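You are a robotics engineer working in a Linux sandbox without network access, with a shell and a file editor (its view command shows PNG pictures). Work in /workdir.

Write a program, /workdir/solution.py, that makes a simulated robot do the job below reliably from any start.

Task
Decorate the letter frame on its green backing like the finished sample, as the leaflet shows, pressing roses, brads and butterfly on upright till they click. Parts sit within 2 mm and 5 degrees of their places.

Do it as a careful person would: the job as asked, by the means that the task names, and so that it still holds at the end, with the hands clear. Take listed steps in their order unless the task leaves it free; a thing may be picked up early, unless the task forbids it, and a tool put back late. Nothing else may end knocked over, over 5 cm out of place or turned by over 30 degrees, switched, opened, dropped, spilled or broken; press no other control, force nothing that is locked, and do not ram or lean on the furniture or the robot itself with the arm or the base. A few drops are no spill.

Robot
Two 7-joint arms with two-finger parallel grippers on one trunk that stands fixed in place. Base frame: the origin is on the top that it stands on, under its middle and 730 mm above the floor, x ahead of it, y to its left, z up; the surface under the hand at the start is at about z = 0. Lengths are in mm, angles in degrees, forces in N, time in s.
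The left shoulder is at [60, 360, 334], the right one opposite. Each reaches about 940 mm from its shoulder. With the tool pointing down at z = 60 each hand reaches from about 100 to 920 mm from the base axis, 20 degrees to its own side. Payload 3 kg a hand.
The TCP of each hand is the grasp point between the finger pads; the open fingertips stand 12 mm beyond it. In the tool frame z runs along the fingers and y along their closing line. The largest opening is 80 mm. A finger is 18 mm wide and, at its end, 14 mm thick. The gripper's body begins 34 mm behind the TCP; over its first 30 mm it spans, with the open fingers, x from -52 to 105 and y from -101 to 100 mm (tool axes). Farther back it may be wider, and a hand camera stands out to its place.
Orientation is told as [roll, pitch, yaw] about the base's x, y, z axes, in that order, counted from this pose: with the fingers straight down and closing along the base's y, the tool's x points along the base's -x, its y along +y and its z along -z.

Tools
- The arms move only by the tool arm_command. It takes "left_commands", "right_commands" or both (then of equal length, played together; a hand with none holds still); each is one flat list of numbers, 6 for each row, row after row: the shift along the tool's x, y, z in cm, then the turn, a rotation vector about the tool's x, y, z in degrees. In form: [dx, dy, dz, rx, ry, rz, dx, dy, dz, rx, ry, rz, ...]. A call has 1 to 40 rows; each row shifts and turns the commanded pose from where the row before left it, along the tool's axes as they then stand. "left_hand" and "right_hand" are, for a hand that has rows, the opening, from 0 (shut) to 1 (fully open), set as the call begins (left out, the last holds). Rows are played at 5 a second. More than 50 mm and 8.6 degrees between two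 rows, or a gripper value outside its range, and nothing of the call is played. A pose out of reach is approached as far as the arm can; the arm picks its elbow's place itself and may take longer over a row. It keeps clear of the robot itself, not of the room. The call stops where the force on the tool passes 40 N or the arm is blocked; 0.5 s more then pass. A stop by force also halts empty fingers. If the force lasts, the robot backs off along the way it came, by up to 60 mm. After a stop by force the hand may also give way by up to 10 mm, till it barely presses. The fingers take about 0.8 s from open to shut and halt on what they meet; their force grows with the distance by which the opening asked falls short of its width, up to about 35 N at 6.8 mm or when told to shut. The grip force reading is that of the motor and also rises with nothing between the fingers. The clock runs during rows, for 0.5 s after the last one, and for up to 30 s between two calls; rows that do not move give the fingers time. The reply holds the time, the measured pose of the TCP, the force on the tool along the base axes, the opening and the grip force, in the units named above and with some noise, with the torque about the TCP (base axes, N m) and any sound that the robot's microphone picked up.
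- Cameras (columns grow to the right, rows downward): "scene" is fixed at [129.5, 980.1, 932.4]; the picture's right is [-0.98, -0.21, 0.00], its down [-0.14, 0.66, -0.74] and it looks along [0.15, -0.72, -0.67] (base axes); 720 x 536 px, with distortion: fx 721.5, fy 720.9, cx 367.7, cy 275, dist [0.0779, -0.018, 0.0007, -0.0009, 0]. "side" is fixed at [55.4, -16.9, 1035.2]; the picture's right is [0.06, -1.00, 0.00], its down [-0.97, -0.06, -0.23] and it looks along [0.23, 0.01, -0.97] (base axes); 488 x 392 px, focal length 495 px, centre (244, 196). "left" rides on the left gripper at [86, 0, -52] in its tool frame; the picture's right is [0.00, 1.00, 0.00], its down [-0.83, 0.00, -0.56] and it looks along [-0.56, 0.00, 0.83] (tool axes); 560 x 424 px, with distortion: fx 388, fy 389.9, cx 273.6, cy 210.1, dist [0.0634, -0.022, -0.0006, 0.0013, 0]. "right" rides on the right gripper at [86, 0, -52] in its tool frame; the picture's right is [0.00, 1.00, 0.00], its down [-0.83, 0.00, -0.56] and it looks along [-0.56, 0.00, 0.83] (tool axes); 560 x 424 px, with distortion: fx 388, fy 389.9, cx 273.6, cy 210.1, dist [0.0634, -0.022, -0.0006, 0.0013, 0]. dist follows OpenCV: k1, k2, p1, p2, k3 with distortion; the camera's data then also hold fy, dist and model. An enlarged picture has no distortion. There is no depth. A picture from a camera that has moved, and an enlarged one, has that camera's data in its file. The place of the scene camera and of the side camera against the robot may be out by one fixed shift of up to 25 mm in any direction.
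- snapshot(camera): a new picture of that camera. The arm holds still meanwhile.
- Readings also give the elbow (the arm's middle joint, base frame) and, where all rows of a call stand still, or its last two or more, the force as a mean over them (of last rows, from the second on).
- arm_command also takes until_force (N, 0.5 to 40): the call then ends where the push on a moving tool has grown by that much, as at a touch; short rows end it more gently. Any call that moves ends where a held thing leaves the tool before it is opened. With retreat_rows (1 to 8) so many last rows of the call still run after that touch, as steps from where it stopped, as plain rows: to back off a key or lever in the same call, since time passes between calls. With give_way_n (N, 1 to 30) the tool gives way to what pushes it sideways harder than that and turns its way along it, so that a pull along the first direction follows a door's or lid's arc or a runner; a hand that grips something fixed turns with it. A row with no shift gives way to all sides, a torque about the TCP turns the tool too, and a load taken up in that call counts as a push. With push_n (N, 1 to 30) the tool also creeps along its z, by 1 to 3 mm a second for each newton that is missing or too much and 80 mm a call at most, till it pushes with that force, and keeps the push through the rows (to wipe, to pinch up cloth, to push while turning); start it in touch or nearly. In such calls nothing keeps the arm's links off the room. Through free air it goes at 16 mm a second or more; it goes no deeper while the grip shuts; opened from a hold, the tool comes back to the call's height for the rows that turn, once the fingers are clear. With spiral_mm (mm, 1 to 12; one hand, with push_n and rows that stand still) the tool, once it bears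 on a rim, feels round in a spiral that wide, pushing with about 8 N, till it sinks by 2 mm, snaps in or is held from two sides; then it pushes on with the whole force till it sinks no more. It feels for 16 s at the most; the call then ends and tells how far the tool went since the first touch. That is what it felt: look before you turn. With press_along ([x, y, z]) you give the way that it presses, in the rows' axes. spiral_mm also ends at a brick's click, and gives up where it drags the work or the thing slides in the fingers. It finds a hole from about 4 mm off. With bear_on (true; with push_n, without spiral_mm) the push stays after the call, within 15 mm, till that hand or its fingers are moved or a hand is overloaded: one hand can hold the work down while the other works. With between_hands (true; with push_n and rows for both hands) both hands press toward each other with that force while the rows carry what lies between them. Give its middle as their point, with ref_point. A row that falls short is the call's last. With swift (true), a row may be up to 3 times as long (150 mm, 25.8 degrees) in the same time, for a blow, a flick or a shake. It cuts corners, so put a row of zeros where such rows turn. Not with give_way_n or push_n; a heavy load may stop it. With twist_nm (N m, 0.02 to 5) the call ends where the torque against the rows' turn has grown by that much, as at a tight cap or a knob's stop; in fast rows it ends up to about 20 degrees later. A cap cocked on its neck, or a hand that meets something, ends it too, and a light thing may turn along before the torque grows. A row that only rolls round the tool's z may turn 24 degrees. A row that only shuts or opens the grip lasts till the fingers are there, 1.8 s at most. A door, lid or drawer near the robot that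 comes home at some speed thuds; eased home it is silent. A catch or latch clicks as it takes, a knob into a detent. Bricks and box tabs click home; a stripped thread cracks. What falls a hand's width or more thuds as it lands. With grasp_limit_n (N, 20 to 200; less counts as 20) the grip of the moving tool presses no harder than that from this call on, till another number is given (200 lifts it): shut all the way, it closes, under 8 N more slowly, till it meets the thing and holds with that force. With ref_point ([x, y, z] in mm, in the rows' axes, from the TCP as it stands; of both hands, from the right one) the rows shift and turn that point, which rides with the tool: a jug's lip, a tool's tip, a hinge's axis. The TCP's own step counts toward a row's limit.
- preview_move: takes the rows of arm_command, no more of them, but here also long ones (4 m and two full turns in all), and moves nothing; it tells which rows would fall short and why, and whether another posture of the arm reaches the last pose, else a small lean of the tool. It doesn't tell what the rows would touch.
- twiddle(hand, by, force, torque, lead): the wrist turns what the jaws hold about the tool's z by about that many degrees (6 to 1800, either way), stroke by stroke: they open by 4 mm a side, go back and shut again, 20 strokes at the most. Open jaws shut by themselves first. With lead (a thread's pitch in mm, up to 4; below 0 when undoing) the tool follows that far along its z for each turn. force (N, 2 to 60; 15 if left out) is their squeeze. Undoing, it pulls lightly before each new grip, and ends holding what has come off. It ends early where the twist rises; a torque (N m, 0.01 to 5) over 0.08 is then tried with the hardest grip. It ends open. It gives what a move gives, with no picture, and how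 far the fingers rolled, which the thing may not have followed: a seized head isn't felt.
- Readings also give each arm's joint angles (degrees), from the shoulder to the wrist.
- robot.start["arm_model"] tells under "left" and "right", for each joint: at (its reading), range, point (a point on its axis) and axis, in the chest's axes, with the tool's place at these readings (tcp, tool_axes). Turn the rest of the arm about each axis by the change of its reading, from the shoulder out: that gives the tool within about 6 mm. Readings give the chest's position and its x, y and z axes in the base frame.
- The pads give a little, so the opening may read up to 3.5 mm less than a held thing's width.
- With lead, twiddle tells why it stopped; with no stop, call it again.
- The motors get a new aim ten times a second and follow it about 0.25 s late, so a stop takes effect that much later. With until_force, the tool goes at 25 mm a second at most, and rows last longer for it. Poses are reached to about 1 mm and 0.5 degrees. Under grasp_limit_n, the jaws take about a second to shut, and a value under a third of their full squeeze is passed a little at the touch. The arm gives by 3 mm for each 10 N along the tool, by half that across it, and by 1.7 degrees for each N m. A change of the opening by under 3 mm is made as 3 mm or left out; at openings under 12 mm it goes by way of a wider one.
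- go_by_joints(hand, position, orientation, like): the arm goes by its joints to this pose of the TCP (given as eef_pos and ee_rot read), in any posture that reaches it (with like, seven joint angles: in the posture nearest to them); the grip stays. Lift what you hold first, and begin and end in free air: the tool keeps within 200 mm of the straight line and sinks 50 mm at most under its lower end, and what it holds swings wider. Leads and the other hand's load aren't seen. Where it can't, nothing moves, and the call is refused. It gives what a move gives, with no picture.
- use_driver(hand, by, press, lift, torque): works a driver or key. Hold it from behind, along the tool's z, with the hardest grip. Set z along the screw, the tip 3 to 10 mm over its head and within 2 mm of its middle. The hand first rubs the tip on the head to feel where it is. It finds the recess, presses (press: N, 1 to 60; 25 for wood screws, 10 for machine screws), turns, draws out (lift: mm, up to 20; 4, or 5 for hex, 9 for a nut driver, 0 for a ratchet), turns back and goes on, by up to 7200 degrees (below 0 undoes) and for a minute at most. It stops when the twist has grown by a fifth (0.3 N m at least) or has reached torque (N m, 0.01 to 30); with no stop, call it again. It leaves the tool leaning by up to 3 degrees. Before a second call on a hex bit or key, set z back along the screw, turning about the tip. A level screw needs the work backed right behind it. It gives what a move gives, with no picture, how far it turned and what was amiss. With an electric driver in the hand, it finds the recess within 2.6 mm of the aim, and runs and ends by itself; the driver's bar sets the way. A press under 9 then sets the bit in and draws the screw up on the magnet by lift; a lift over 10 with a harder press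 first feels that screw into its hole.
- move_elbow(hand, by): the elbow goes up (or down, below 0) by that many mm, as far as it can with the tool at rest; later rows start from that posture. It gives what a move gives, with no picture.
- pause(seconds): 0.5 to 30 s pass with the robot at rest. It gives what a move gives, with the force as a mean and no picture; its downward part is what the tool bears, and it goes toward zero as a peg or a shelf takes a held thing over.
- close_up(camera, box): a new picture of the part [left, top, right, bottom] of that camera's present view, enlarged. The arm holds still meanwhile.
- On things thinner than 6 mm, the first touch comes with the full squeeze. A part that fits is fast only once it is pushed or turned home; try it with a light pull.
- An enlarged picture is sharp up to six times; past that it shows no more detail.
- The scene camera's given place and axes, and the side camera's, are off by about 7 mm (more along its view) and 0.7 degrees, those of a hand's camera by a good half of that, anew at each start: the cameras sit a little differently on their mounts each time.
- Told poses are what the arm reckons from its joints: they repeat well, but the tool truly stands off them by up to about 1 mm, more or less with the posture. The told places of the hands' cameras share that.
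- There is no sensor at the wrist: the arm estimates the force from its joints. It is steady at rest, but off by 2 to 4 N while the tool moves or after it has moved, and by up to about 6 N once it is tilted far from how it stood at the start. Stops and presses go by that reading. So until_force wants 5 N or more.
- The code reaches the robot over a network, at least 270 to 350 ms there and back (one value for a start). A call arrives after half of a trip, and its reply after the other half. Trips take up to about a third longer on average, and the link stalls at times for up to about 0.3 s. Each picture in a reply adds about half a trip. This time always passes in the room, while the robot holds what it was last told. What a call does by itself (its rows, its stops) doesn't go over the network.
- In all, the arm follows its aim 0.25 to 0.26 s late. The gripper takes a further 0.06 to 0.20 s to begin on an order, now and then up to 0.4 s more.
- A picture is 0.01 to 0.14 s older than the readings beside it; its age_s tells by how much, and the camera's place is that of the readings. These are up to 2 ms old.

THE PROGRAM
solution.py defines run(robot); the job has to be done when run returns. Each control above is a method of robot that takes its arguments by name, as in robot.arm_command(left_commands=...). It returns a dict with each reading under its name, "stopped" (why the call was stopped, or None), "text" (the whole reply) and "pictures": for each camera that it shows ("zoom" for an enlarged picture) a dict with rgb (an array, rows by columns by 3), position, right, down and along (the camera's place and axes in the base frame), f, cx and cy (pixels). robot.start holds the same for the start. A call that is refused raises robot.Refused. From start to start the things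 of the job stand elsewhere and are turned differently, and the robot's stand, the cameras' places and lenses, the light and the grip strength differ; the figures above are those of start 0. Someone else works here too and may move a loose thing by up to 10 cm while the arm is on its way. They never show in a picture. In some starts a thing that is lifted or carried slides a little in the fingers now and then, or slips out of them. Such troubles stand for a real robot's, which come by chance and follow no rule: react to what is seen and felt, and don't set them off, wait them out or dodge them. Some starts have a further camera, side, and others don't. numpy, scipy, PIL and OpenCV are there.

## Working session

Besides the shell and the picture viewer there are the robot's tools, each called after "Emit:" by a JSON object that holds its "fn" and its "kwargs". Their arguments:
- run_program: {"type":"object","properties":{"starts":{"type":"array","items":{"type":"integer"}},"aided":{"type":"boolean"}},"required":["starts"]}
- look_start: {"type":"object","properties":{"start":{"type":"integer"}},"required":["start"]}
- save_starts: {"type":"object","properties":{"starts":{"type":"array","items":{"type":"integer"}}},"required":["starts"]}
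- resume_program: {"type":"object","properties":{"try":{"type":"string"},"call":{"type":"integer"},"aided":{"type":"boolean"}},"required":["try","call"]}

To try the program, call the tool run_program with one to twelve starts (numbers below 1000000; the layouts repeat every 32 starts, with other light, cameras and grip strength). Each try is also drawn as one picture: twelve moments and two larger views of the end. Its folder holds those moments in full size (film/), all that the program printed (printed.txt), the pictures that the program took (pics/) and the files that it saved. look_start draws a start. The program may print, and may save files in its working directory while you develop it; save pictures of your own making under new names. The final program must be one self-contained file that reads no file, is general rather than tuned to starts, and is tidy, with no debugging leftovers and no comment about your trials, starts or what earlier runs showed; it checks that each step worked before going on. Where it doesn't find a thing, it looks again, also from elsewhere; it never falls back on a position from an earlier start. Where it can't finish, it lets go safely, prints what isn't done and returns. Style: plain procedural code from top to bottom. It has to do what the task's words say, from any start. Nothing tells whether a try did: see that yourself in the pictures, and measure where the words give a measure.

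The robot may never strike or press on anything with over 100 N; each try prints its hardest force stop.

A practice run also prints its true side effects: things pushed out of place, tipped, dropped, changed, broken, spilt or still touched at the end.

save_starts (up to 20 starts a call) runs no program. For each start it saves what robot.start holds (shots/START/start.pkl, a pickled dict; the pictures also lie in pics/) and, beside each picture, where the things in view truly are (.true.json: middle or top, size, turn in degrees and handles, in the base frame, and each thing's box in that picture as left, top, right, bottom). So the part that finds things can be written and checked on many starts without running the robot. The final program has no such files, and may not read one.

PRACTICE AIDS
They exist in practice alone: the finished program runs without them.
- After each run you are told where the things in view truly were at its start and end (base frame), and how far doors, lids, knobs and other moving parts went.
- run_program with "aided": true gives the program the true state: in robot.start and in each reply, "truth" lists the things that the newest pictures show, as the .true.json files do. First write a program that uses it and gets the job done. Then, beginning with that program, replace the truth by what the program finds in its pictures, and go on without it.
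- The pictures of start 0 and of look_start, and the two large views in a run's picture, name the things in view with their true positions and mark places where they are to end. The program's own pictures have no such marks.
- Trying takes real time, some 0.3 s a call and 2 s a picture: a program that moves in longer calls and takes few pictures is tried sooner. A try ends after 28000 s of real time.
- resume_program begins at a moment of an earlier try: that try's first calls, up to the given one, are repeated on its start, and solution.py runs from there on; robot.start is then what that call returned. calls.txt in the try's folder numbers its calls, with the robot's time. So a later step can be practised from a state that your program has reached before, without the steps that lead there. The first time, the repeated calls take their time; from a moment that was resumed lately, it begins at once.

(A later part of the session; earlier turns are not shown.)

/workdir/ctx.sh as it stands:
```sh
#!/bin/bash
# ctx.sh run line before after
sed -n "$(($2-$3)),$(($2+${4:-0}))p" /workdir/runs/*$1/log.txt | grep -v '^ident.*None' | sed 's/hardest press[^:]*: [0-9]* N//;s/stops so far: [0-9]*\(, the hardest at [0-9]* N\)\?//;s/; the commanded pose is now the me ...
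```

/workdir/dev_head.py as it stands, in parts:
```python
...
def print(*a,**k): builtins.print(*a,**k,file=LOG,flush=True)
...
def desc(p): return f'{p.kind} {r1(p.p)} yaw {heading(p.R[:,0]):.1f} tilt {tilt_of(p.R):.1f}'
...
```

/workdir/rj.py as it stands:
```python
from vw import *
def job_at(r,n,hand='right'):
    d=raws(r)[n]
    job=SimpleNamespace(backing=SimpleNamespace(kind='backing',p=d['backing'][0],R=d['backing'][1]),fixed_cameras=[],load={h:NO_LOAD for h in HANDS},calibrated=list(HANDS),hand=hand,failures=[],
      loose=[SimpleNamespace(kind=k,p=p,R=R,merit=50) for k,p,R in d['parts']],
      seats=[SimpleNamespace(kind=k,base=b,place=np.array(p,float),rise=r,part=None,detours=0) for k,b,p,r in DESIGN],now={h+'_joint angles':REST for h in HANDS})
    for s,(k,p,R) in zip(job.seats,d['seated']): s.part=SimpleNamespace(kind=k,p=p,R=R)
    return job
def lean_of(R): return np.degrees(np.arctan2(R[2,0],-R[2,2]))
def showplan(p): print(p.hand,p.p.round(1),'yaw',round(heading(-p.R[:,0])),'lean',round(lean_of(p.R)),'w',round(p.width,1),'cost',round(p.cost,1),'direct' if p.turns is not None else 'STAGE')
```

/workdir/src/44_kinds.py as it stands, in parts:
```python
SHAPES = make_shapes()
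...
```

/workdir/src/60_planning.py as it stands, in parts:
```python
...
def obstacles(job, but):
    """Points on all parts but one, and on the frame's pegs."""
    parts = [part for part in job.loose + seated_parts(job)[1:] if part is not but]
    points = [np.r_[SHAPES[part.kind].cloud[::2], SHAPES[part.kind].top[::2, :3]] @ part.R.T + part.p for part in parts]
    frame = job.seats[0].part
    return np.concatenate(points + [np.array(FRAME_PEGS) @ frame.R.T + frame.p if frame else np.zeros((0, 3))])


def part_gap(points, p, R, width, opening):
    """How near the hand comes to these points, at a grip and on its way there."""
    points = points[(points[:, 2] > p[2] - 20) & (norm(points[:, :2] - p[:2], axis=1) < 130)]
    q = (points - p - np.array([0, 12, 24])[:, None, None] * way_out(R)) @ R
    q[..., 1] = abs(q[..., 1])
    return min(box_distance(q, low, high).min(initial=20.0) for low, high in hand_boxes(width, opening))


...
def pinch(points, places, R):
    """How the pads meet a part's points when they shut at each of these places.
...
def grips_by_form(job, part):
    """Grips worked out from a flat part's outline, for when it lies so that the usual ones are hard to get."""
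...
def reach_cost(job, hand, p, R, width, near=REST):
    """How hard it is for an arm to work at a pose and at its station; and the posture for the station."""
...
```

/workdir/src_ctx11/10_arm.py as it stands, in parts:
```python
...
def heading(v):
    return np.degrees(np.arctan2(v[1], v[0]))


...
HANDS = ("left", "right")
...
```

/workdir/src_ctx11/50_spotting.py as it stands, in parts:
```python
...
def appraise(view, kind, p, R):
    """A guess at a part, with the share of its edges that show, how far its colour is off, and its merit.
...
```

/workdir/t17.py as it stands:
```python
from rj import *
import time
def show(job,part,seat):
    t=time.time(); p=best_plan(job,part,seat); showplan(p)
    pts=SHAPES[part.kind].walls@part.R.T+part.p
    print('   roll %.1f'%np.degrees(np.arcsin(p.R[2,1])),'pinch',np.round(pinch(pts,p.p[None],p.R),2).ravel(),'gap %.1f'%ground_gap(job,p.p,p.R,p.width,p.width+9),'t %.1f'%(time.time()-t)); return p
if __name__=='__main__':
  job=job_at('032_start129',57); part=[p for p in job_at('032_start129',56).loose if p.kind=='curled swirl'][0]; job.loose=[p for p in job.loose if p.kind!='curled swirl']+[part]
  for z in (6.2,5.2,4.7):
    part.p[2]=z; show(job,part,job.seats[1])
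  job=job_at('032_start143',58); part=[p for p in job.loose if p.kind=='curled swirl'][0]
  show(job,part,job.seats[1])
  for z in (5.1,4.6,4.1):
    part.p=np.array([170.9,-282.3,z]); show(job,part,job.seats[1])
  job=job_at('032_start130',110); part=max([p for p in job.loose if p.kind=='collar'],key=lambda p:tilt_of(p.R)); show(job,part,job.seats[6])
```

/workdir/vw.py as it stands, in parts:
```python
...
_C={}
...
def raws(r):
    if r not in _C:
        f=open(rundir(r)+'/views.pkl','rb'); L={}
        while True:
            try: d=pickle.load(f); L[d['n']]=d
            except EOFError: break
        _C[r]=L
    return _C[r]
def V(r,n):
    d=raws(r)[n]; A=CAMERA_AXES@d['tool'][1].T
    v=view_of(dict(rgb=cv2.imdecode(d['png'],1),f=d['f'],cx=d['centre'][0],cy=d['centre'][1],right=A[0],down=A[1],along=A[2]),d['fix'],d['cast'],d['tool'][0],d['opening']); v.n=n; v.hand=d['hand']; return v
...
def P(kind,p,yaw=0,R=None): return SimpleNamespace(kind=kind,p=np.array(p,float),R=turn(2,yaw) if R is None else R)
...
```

```bash
cd /workdir && cat > t18.py <<'E'
from t17 import *
job=job_at('032_start143',58); part=[p for p in job.loose if p.kind=='curled swirl'][0]
part.p=np.array([170.9,-282.3,4.6]); print(desc(part))
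pts=SHAPES[part.kind].walls@part.R.T+part.p; ob=obstacles(job,part)
print([(p.kind,p.p.round()) for p in job.loose if norm(p.p-part.p)<150])
for g in grips_by_form(job,part):
    y=heading(-g.R[:,0]); l=lean_of(g.R)
    if 20<y<75 and l>44:
        c=[round(reach_cost(job,h,g.p,g.R,g.width)[0],1) for h in HANDS]
        if min(c)<40: print(g.p.round(1),round(y),round(l),'roll %.0f'%np.degrees(np.arcsin(g.R[2,1])),'cost %.1f'%g.cost,np.round(pinch(pts,g.p[None],g.R),2).ravel(),c,round(part_gap(ob,g.p,g.R,g.width,g.width+9),1))
E
OMP_NUM_THREADS=1 python3 t18.py
```

```text
curled swirl [ 170.9 -282.3    4.6] yaw -170.1 tilt 23.1
[('brass brad', array([ 215., -252.,    6.])), ('collar', array([ 185., -201.,    6.])), ('teal rose', array([ 252., -366.,    6.])), ('curled swirl', array([ 171., -282.,    5.]))]
[ 160.  -282.6   21.9] 21 49 roll -8 cost 29.9 [ 0.   58.7   1.51  0.03] [np.float64(32.9), np.float64(33.7)] 0.0
[ 161.7 -281.5   22.3] 21 49 roll -8 cost 25.6 [ 0.   58.72  1.76  0.01] [np.float64(16.4), np.float64(17.2)] 0.0
[ 163.4 -280.5   22.3] 21 49 roll -8 cost 19.0 [ 0.   58.74  2.26  0.01] [np.float64(5.2), np.float64(6.0)] 0.0
[ 165.1 -279.4   22.8] 21 49 roll -8 cost 32.7 [ 0.   58.74  1.24  0.03] [np.float64(4.5), np.float64(5.2)] 0.0
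[ 160.  -282.6   21.9] 21 49 roll -8 cost 30.7 [ 0.   58.7   1.45  0.03] [np.float64(32.9), np.float64(33.7)] 0.0
[ 161.7 -281.6   21.9] 21 49 roll -8 cost 22.4 [ 0.   58.72  2.01  0.01] [np.float64(16.5), np.float64(17.2)] 0.0
[ 163.4 -280.5   22.3] 21 49 roll -8 cost 19.7 [ 0.   58.72  2.2   0.01] [np.float64(5.2), np.float64(6.0)] 0.0
[ 168.3 -276.9   19.6] 36 45 roll -4 cost 26.2 [-0.   58.1   1.79  0.09] [np.float64(33.0), np.float64(34.0)] 4.6
[ 164.6 -280.3   19.4] 35 49 roll -4 cost 21.3 [-0.   58.37  2.19  0.08] [np.float64(15.8), np.float64(16.4)] 0.0
[ 166.1 -278.9   20.9] 35 49 roll -4 cost 24.5 [ 0.   58.37  1.84  0.04] [np.float64(5.3), np.float64(5.8)] 0.1
[ 166.1 -278.9   20.9] 35 49 roll -4 cost 24.7 [-0.   58.37  1.83  0.04] [np.float64(5.3), np.float64(5.8)] 0.1
[ 164.  -279.5   21.8] 31 49 roll -8 cost 25.9 [-0.   58.33  1.78  0.07] [np.float64(14.5), np.float64(15.0)] 0.0
[ 165.4 -278.1   21.8] 31 49 roll -8 cost 25.3 [ 0.   58.1   1.81  0.07] [np.float64(5.2), np.float64(5.7)] 1.2
[ 164.  -279.5   21.9] 31 49 roll -8 cost 26.7 [ 0.   58.33  1.73  0.07] [np.float64(14.5), np.float64(15.0)] 0.0
[ 165.4 -278.1   21.9] 31 49 roll -8 cost 26.0 [ 0.   58.1   1.76  0.07] [np.float64(5.2), np.float64(5.7)] 1.3
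[ 164.5 -278.9   22.5] 30 52 roll -8 cost 42.5 [ 0.   58.21  1.3   0.06] [np.float64(3.8), np.float64(4.1)] 0.0
[ 164.5 -278.9   22.5] 30 52 roll -8 cost 33.4 [ 0.   58.21  1.24  0.06] [np.float64(3.8), np.float64(4.1)] 0.0
[ 171.  -297.2   21.5] 50 49 roll 0 cost 26.0 [ 0.   25.37  2.07  0.19] [np.float64(32.1), np.float64(32.8)] 0.0
[ 172.3 -295.6   21.5] 50 49 roll 0 cost 18.3 [ 0.   25.37  2.67  0.17] [np.float64(16.7), np.float64(17.4)] 0.0
[ 170.2 -298.1   21.3] 50 52 roll 0 cost 34.8 [ 0.   25.37  1.47  0.22] [np.float64(6.2), np.float64(6.6)] 0.0
[ 171.5 -296.6   21.3] 50 52 roll 0 cost 26.1 [ 0.   25.37  2.02  0.17] [np.float64(4.9), np.float64(5.3)] 0.0
[ 169.7 -297.6   21.5] 45 52 roll -4 cost 28.2 [ 0.   25.52  1.95  0.22] [np.float64(26.1), np.float64(26.4)] 0.0
[ 171.  -296.1   21.5] 45 52 roll -4 cost 19.2 [ 0.   25.52  2.49  0.1 ] [np.float64(10.2), np.float64(10.5)] 0.0
[ 170.3 -295.5   22.6] 40 52 roll -8 cost 21.9 [-0.   25.54  2.26  0.11] [np.float64(31.5), np.float64(31.7)] 0.0
[ 170.6 -297.2   21.5] 60 49 roll 0 cost 34.8 [ 0.   25.8   1.55  0.28] [np.float64(33.6), np.float64(33.1)] 0.0
[ 171.6 -295.5   21.5] 60 49 roll 0 cost 28.3 [ 0.   25.8   1.93  0.23] [np.float64(18.0), np.float64(17.3)] 0.0
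[ 170.6 -297.2   21.5] 60 49 roll 0 cost 34.8 [ 0.   25.8   1.55  0.28] [np.float64(33.6), np.float64(33.1)] 0.0
[ 171.6 -295.5   21.5] 60 49 roll 0 cost 28.3 [ 0.   25.8   1.93  0.23] [np.float64(18.0), np.float64(17.3)] 0.0
[ 172.6 -293.8   21.5] 60 49 roll 0 cost 30.3 [ 0.   25.8   1.65  0.15] [np.float64(6.8), np.float64(6.1)] 0.0
[ 172.1 -293.4   20.7] 55 49 roll -4 cost 23.7 [-0.   26.03  2.15  0.14] [np.float64(33.2), np.float64(32.2)] 0.0
[ 171.  -296.6   21.3] 60 52 roll 0 cost 33.5 [ 0.   25.8   1.64  0.28] [np.float64(28.5), np.float64(26.8)] 0.0
[ 171.  -296.6   21.3] 60 52 roll 0 cost 33.5 [ 0.   25.8   1.64  0.28] [np.float64(28.5), np.float64(26.8)] 0.0
[ 172.  -294.8   21.3] 60 52 roll 0 cost 26.8 [ 0.   25.8   2.06  0.23] [np.float64(12.7), np.float64(11.0)] 0.0
[ 173.  -293.1   21.3] 60 52 roll 0 cost 32.4 [ 0.   25.8   1.5   0.15] [np.float64(5.9), np.float64(5.6)] 0.0
[ 170.4 -296.2   21.5] 55 52 roll -4 cost 25.5 [ 0.   26.03  2.11  0.18] [np.float64(29.2), np.float64(29.1)] 0.0
[ 170.4 -296.2   21.5] 55 52 roll -4 cost 25.5 [-0.   26.03  2.11  0.18] [np.float64(29.2), np.float64(29.1)] 0.0
[ 171.4 -294.5   21.5] 55 52 roll -4 cost 19.8 [-0.   26.03  2.54  0.16] [np.float64(13.5), np.float64(13.3)] 0.0
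[ 170.7 -294.1   22.6] 50 52 roll -8 cost 22.1 [ 0.   26.13  2.34  0.16] [np.float64(36.3), np.float64(35.5)] 0.0
[ 172.  -293.1   21.6] 70 45 roll 0 cost 29.3 [-0.   25.91  1.76  0.18] [np.float64(34.4), np.float64(34.8)] 3.1
[ 172.3 -292.2   21.5] 70 49 roll 0 cost 32.2 [-0.   25.91  1.58  0.19] [np.float64(30.0), np.float64(26.4)] 0.0
[ 171.7 -291.9   20.5] 65 49 roll -4 cost 29.2 [ 0.   26.31  1.82  0.2 ] [inf, np.float64(30.1)] 0.0
[ 171.9 -293.3   21.3] 70 52 roll 0 cost 29.1 [ 0.   26.01  1.8   0.18] [np.float64(42.9), np.float64(35.4)] 0.0
[ 172.6 -291.5   21.3] 70 52 roll 0 cost 34.2 [ 0.   25.91  1.44  0.19] [np.float64(28.1), np.float64(20.5)] 0.0
[ 171.9 -293.3   21.3] 70 52 roll 0 cost 29.1 [ 0.   26.01  1.8   0.18] [np.float64(42.9), np.float64(35.4)] 0.0
[ 172.6 -291.5   21.3] 70 52 roll 0 cost 34.2 [ 0.   25.91  1.44  0.19] [np.float64(28.1), np.float64(20.5)] 0.0
[ 171.2 -293.1   21.5] 65 52 roll -4 cost 23.3 [ 0.   26.44  2.31  0.2 ] [inf, np.float64(39.5)] 0.0
[ 171.2 -293.1   21.5] 65 52 roll -4 cost 23.5 [-0.   26.31  2.29  0.2 ] [inf, np.float64(39.0)] 0.0
```

```bash
cd /workdir && grep -n -E "^SEAT pearl|^goal" runs/032_start151/log.txt | sed -n 7,14p; L=$(grep -n "^SEAT pearl" runs/032_start151/log.txt | head -1 | cut -d: -f1); W=150 ./ctx.sh 032_start151 $L 36 0; cat clicks2.py; python3 clicks2.py pearl 032 | cut -c1-200
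```

```text
485:goal [327.5,5.0,36.5]
542:goal [429.2,-124.1,38.9]
566:SEAT pearl [70.0,78.0,8.0] t 845.5 real 1816 cpu 122 call 496 OK [0.0,0.0,0.0] yaw 0.4 tilt 0.0 [0.0,0.0,0.4] s0.77 gave no click
587:goal [440.2,-102.7,38.5]
611:SEAT pearl [47.0,89.0,8.0] t 906.9 real 2016 cpu 124 call 535 OK [0.0,0.0,0.0] yaw 0.0 tilt 0.0 [0.0,0.0,0.0] s0.72 gave no click
659:goal [275.9,-36.1,37.2]
706:goal [275.9,-59.3,38.3]
749:goal [275.5,-82.7,38.4]
plan pearl left [283.3,-170.2,22] yaw -86 lean 0 w 14 cost -8.5 direct
 [463] t794.3 arm l [283.5,-170.1,22.2] [-0.2,-0.2,-86.3] F[-0.4,-0.8,1.4] o22.6/0.1 
 [464] t796.9 arm l [283.5,-170,22.4] [-0.2,-0.2,-86.3] F[-0.4,-0.9,1.6] o12.7/31.2 
hold 153 pearl shift [0.01,0.07,0.47] turn [0,-0.1,-0] s0.57 at [-0.1,0.1,16.5] axis [-0.002,-0.003,-1]
 [466] t799.9 arm l [285.5,-185,145.5] [-0.2,-0.2,-86.3] F[-1.3,-1.7,-0.5] o12.7/31.5 
 [467] t802.5 go_ l [366.5,-158.4,156.1] [0,0,-37.6] F[-1.7,-0.6,0.8] o12.7/31.2 [39,24,21,116,-12,43,30] 
 [468] t804.4 go_ l [443.6,-120.5,169.1] [-0.1,-0.1,11.2] F[-1.5,-0.3,0.8] o12.7/31.4 [36,24,16,113,-9,45,69] 
 [469] t805.5 arm l [443.4,-120.6,169.1] [-0.1,-0.2,11.6] F[-1.5,-0.3,0.9] o12.7/30.7 
base [154] frame [351.17,-54.41,14.02] -89.69 moved [0.09,-0.13,-0.01] s0.82
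 [471] t807.6 arm l [429.4,-124.1,83.6] [0,-0.2,11.6] F[-1.9,1.3,2] o12.7/30.6 
base [154, 155] frame [351.1,-54.28,14.02] -89.8 moved [-0.08,0.14,-0] s0.81
hold 156 pearl shift [-0.02,-0.03,0.01] turn [-0.1,-0.1,-0.1] s0.97 at [-0.1,0.1,16.5] axis [-0.001,-0.004,-1]
goal [429.2,-124.1,38.9]
 [474] t812.1 arm l [429.5,-124.6,39.7] [-0.1,-0.2,11.6] F[-2.6,2.3,6.6] o12.7/31.1 
 [475] t813.8 arm l [429.5,-125,39.6] [-0.1,-0.2,11.6] F[-5,4.9,13.2] o12.7/31.5 
 [476] t815.4 arm l [429.9,-125.1,39.2] [-0.2,-0.2,11.5] F[-6.5,5.7,18.8] o12.7/31.2 
 [477] t817.0 arm l [429.7,-125.2,37.9] [-0.3,-0.3,11.6] F[-5.7,5.9,21.3] o12.7/31.0 
 [478] t818.4 arm l [429.7,-125,38.2] [-0.2,-0.3,11.6] F[-1.4,0.8,6.3] o12.7/30.7 
 [479] t820.4 arm l [429.8,-125,38.3] [-0.2,-0.3,11.6] F[-1.4,0.9,1.9] o18.6/0.1 
 [480] t822.7 arm l [429.7,-124.9,87.6] [-0.2,-0.3,11.6] F[-1.5,-0.1,0.7] o18.6/0.1 
 [482] t824.6 arm l [444.3,-122.2,145.8] [-0.2,-0.3,11.6] F[-2.6,-1.6,0.5] o18.6/0.1 
measure [157, 158] pearl [429.7,-125.2,22.3] yaw 91.1 tilt 3.1 s0.79 moved [-0.17,-0.26,1.03] [-0.6,3.3,0.7]
inspect pearl [429.8,-125.2,22.6] yaw 92.9 tilt 1.2 s0.79 [1.3,0.7,0.3] 
 [484] t826.8 arm l [430,-125.8,74.7] [-0.1,-0.2,11.6] F[-0.9,0.9,1.6] o0.0/23.9 
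 [485] t829.8 arm l [430.8,-126.1,50.7] [-0.1,-0.2,11.6] F[-1.8,0.2,2] o0.0/24.4 TOUCH
 [486] t831.4 arm l [430.6,-125.9,50.5] [-0.2,-0.2,11.6] F[-2.3,-0.8,7.1] o0.0/24.2 
 [487] t833.0 arm l [430.8,-126.4,50.2] [-0.3,-0.3,11.6] F[-1.8,0.2,13.2] o0.0/24.2 
 [488] t834.6 arm l [431.2,-126.9,49.9] [-0.4,-0.3,11.6] F[-2.9,1.7,16.6] o0.0/23.8 
 [489] t836.3 arm l [431.2,-127.3,49.4] [-0.4,-0.4,11.6] F[-3.9,2.4,23.2] o0.0/24.4 
 [490] t837.9 arm l [431.2,-127.5,49.4] [-0.5,-0.4,11.6] F[-5.1,4,27.7] o0.0/24.0 
 [491] t839.5 arm l [430.6,-126.1,50.4] [-0.2,-0.3,11.6] F[-1.7,0,7.4] o0.0/24.0 
 [492] t841.7 arm l [430,-124.9,100.1] [-0.1,-0.2,11.6] F[-0.9,-0.8,-1.2] o0.0/24.7 
 [493] t843.5 arm l [429.9,-125,100] [-0.1,-0.2,11.6] F[-0.9,-0.8,-1.2] o49.6/0.1 
 [495] t845.5 arm l [444.4,-121.9,146] [-0.1,-0.2,11.6] F[-1.3,-0.1,1.9] o49.6/0.1 
measure [159, 160] pearl [429.9,-125.2,21.1] yaw 92.8 tilt 5.5 s0.78 moved [0.13,-0.08,-1.45] [-1.1,4.2,-0.2]
inspect pearl [429.9,-125.2,21.6] yaw 91.7 tilt 2.1 s0.77 [1.4,0.6,0.5] 
SEAT pearl [70,78,8] t 845.5 real 1816 cpu 122 call 496 OK [0,0,0] yaw 0.4 tilt 0.0 [0,0,0.4] s0.77 gave no click
--
import sys,re,glob
kind=sys.argv[1]
for d in sorted(sum([glob.glob(f'runs/{p}_start*') for p in sys.argv[2:]],[])):
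    seq=[];on=False;F0=None
    for l in open(d+'/log.txt'):
        if l.startswith('goal'): on=True;seq=[];F0=last;g=eval(l[5:])
        m=re.search(r'(\w) (\[.*?\]) \[.*?\] F(\[.*?\])',l)
        if m:
            F=eval(m.group(3));p=eval(m.group(2));last=F;h=m.group(1)
            if on and (F[2]-F0[2]>4.5 or 'snap' in l): seq.append(f"{F[2]-F0[2]:.0f}/{((F[0]-F0[0])**2+(F[1]-F0[1])**2)**.5:.0f}@{p[2]-g[2]:.1f}"+('*' if 'snap' in l else ''))
            if 'snap' in l: on=False
        if l.startswith('SEAT'):
            if l.startswith('SEAT '+kind) and seq: print(d[5:].replace('_start','/'),h,' '.join(seq))
            on=False;seq=[]
032/131 r 8/3@0.4 15/3@0.2 22/7@-0.8*
032/131 r 8/2@0.8 16/5@0.5 21/7@-0.5*
032/139 r 5/4@0.6 10/4@-0.4*
032/139 r 11/2@0.1 15/5@-0.6*
032/149 r 11/3@0.6 18/6@0.4 23/8@0.1 26/10@-0.9*
032/149 r 5/1@0.6 12/5@0.4 16/8@-0.6*
032/151 l 5/1@0.8 11/5@0.7 17/6@0.3 19/6@-1.0 5/2@11.6 11/1@11.3 15/1@11.0 21/2@10.5 26/4@10.5 5/1@11.5
032/151 l 9/5@0.4 16/9@0.3 18/8@-0.9 5/1@12.2 11/2@11.9 15/3@11.3 23/6@11.1 26/8@11.1 5/1@12.0
032/156 l 10/3@0.2 17/7@0.3 21/9@-0.6*
032/156 r 5/1@0.9 12/4@0.7 18/6@-0.2*
032/159 l 7/3@1.2 14/6@0.8 20/8@0.7 24/12@-0.7*
032/49 l 8/3@1.0 14/4@0.6 20/6@0.5 23/8@-0.3 27/9@-1.8*
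032/49 l 6/4@0.7 12/7@0.5 18/8@0.4 20/11@-0.8*
032/71 l 6/2@0.8 14/5@0.6 17/7@-0.5*
032/71 r 6/1@1.0 13/4@0.8 18/6@-0.3*
032/88 l 11/6@0.0 15/7@-1.1*
032/88 l 10/2@0.3 17/3@0.1 21/4@-0.7*
```

```bash
cd /workdir && cat > t19.py <<'E'
from rj import *
import re
for d in sorted(glob.glob('runs/03[02]_start*')):
    r=d.split('/')[1]; out=[]
    for l in open(d+'/log.txt'):
        m=re.match(r'hold (\d+) (collar|cream rose) .* s([\d.]+) at',l)
        if m:
            n=int(m.group(1)); v=V(r,n); ps=[P(k,p,R=R) for k,p,R in raws(r)[n]['parts'] if k==m.group(2)]
            if not ps: continue
            q=min(ps,key=lambda q:norm(q.p-v.tool[0]))
            out.append(f"{m.group(2)[:2]}{n}:{float(m.group(3)):.2f}/{appraise(v,q.kind,q.p,q.R).off:.2f}")
    print(r,' '.join(out)); _C.clear()
E
sed -i 's/^from rj import \*/from rj import *\nfrom vw import _C/' t19.py; OMP_NUM_THREADS=1 python3 t19.py
```

```text
030_start101 co87:0.82/0.06 co90:0.84/0.07 co95:0.83/0.07 co98:0.82/0.02 cr194:0.70/0.11 cr197:0.68/0.09 cr202:0.61/0.13 cr205:0.62/0.17
030_start49 co85:0.87/0.01 co88:0.81/0.05 co94:0.81/0.01 co97:0.78/0.01
030_start70 co87:0.81/0.01 co90:0.77/0.04 co95:0.89/0.01 co96:0.89/0.03 co99:0.84/0.02 co102:0.80/0.02 cr223:0.55/0.11 cr226:0.52/0.13 cr231:0.46/0.13 cr234:0.59/0.34 cr235:0.63/0.12 cr238:0.52/0.09 cr241:0.55/0.15
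030_start71 co115:0.83/0.12 co118:0.81/0.12 co123:0.81/0.07 co126:0.77/0.04
030_start77 co92:0.72/0.13 co95:0.71/0.14 co100:0.86/0.08 co103:0.81/0.06 cr199:0.64/0.11 cr202:0.56/0.17
030_start82 co84:0.81/0.01 co87:0.76/0.04 co92:0.80/0.02 co95:0.74/0.02 cr194:0.77/0.06 cr195:0.72/0.06 cr198:0.53/0.03 cr201:0.54/0.11
030_start88 co99:0.84/0.07 co100:0.83/0.08 co103:0.81/0.08 co106:0.83/0.08 co111:0.80/0.05 co114:0.75/0.02 co119:0.77/0.02 co122:0.73/0.03 co132:0.75/0.04 co133:0.85/0.05 co136:0.83/0.06 co139:0.82/0.05 cr231:0.63/0.15 cr234:0.62/0.11
030_start96 co100:0.79/0.03 co103:0.76/0.05 co172:0.82/0.03 co175:0.79/0.07 co185:0.67/0.08 co188:0.71/0.05 co256:0.83/0.08 co259:0.82/0.07 co266:0.76/0.03 co267:0.85/0.02 co270:0.84/0.07 co273:0.80/0.06 co396:0.60/0.08 co397:0.63/0.06 co400:0.82/0.03 co403:0.73/0.03 cr503:0.56/0.17 cr506:0.54/0.05
032_start129 
032_start130 co101:0.83/0.01 co104:0.81/0.07 co105:0.71/0.06 co111:0.73/0.01 co114:0.38/0.53 co115:0.23/0.73 co142:0.68/0.01 co145:0.33/0.52 co146:0.20/0.75 co162:0.71/0.01 co165:0.39/0.53 co166:0.30/0.57 co188:0.72/0.01 co191:0.38/0.54 co192:0.27/0.70 co204:0.74/0.01 co207:0.33/0.53 co208:0.22/0.71 co321:0.71/0.01 co324:0.38/0.53
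032_start131 co87:0.84/0.02 co90:0.77/0.04 co91:0.79/0.10 co92:0.78/0.04 co95:0.80/0.03 co98:0.72/0.05 co99:0.78/0.05 co104:0.88/0.06 co107:0.80/0.06 co108:0.81/0.06 cr211:0.76/0.07 cr212:0.80/0.07 cr215:0.58/0.05 cr218:0.57/0.14 cr219:0.57/0.13
032_start139 co92:0.85/0.00 co95:0.82/0.04 co96:0.81/0.04 co101:0.84/0.02 co104:0.80/0.02 co105:0.82/0.02 cr272:0.59/0.16 cr275:0.60/0.05 cr276:0.58/0.04
032_start143 
032_start149 co85:0.80/0.03 co88:0.77/0.10 co89:0.75/0.09 co94:0.81/0.08 co97:0.79/0.05 co98:0.77/0.05 cr201:0.65/0.05 cr204:0.63/0.17 cr205:0.61/0.14
032_start151 co131:0.79/0.07 co134:0.78/0.09 co135:0.74/0.08 co140:0.75/0.04 co143:0.74/0.04 co144:0.67/0.13 co145:0.38/0.73 cr249:0.59/0.08 cr250:0.72/0.08 cr253:0.75/0.12 cr254:0.72/0.14 cr257:0.67/0.05 cr260:0.63/0.18 cr261:0.55/0.16
032_start156 co94:0.82/0.04 co97:0.80/0.05 co98:0.79/0.07 co103:0.79/0.03 co106:0.74/0.01 co107:0.76/0.02 cr242:0.49/0.09 cr243:0.62/0.10 cr247:0.52/0.04 cr250:0.57/0.13 cr251:0.52/0.12
032_start159 co88:0.79/0.01 co91:0.79/0.03 co92:0.70/0.03 co97:0.84/0.01 co100:0.75/0.01 co101:0.75/0.01 cr252:0.58/0.21 cr253:0.56/0.13 cr256:0.53/0.12 cr257:0.51/0.11
032_start49 co86:0.86/0.01 co89:0.77/0.06 co90:0.80/0.05 co96:0.77/0.01 co99:0.71/0.02 co100:0.60/0.04 cr199:0.67/0.07 cr202:0.61/0.03 cr203:0.59/0.01
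032_start71 co93:0.84/0.12 co96:0.81/0.12 co97:0.81/0.11 co102:0.81/0.07 co105:0.76/0.04 co106:0.77/0.05 cr222:0.56/0.07 cr225:0.59/0.17 cr226:0.54/0.16
032_start88 co97:0.87/0.06 co98:0.84/0.08 co101:0.77/0.07 co104:0.78/0.08 co105:0.80/0.07 co110:0.77/0.05 co113:0.75/0.02 co114:0.71/0.02 cr271:0.62/0.16 cr274:0.62/0.11 cr275:0.61/0.10
```

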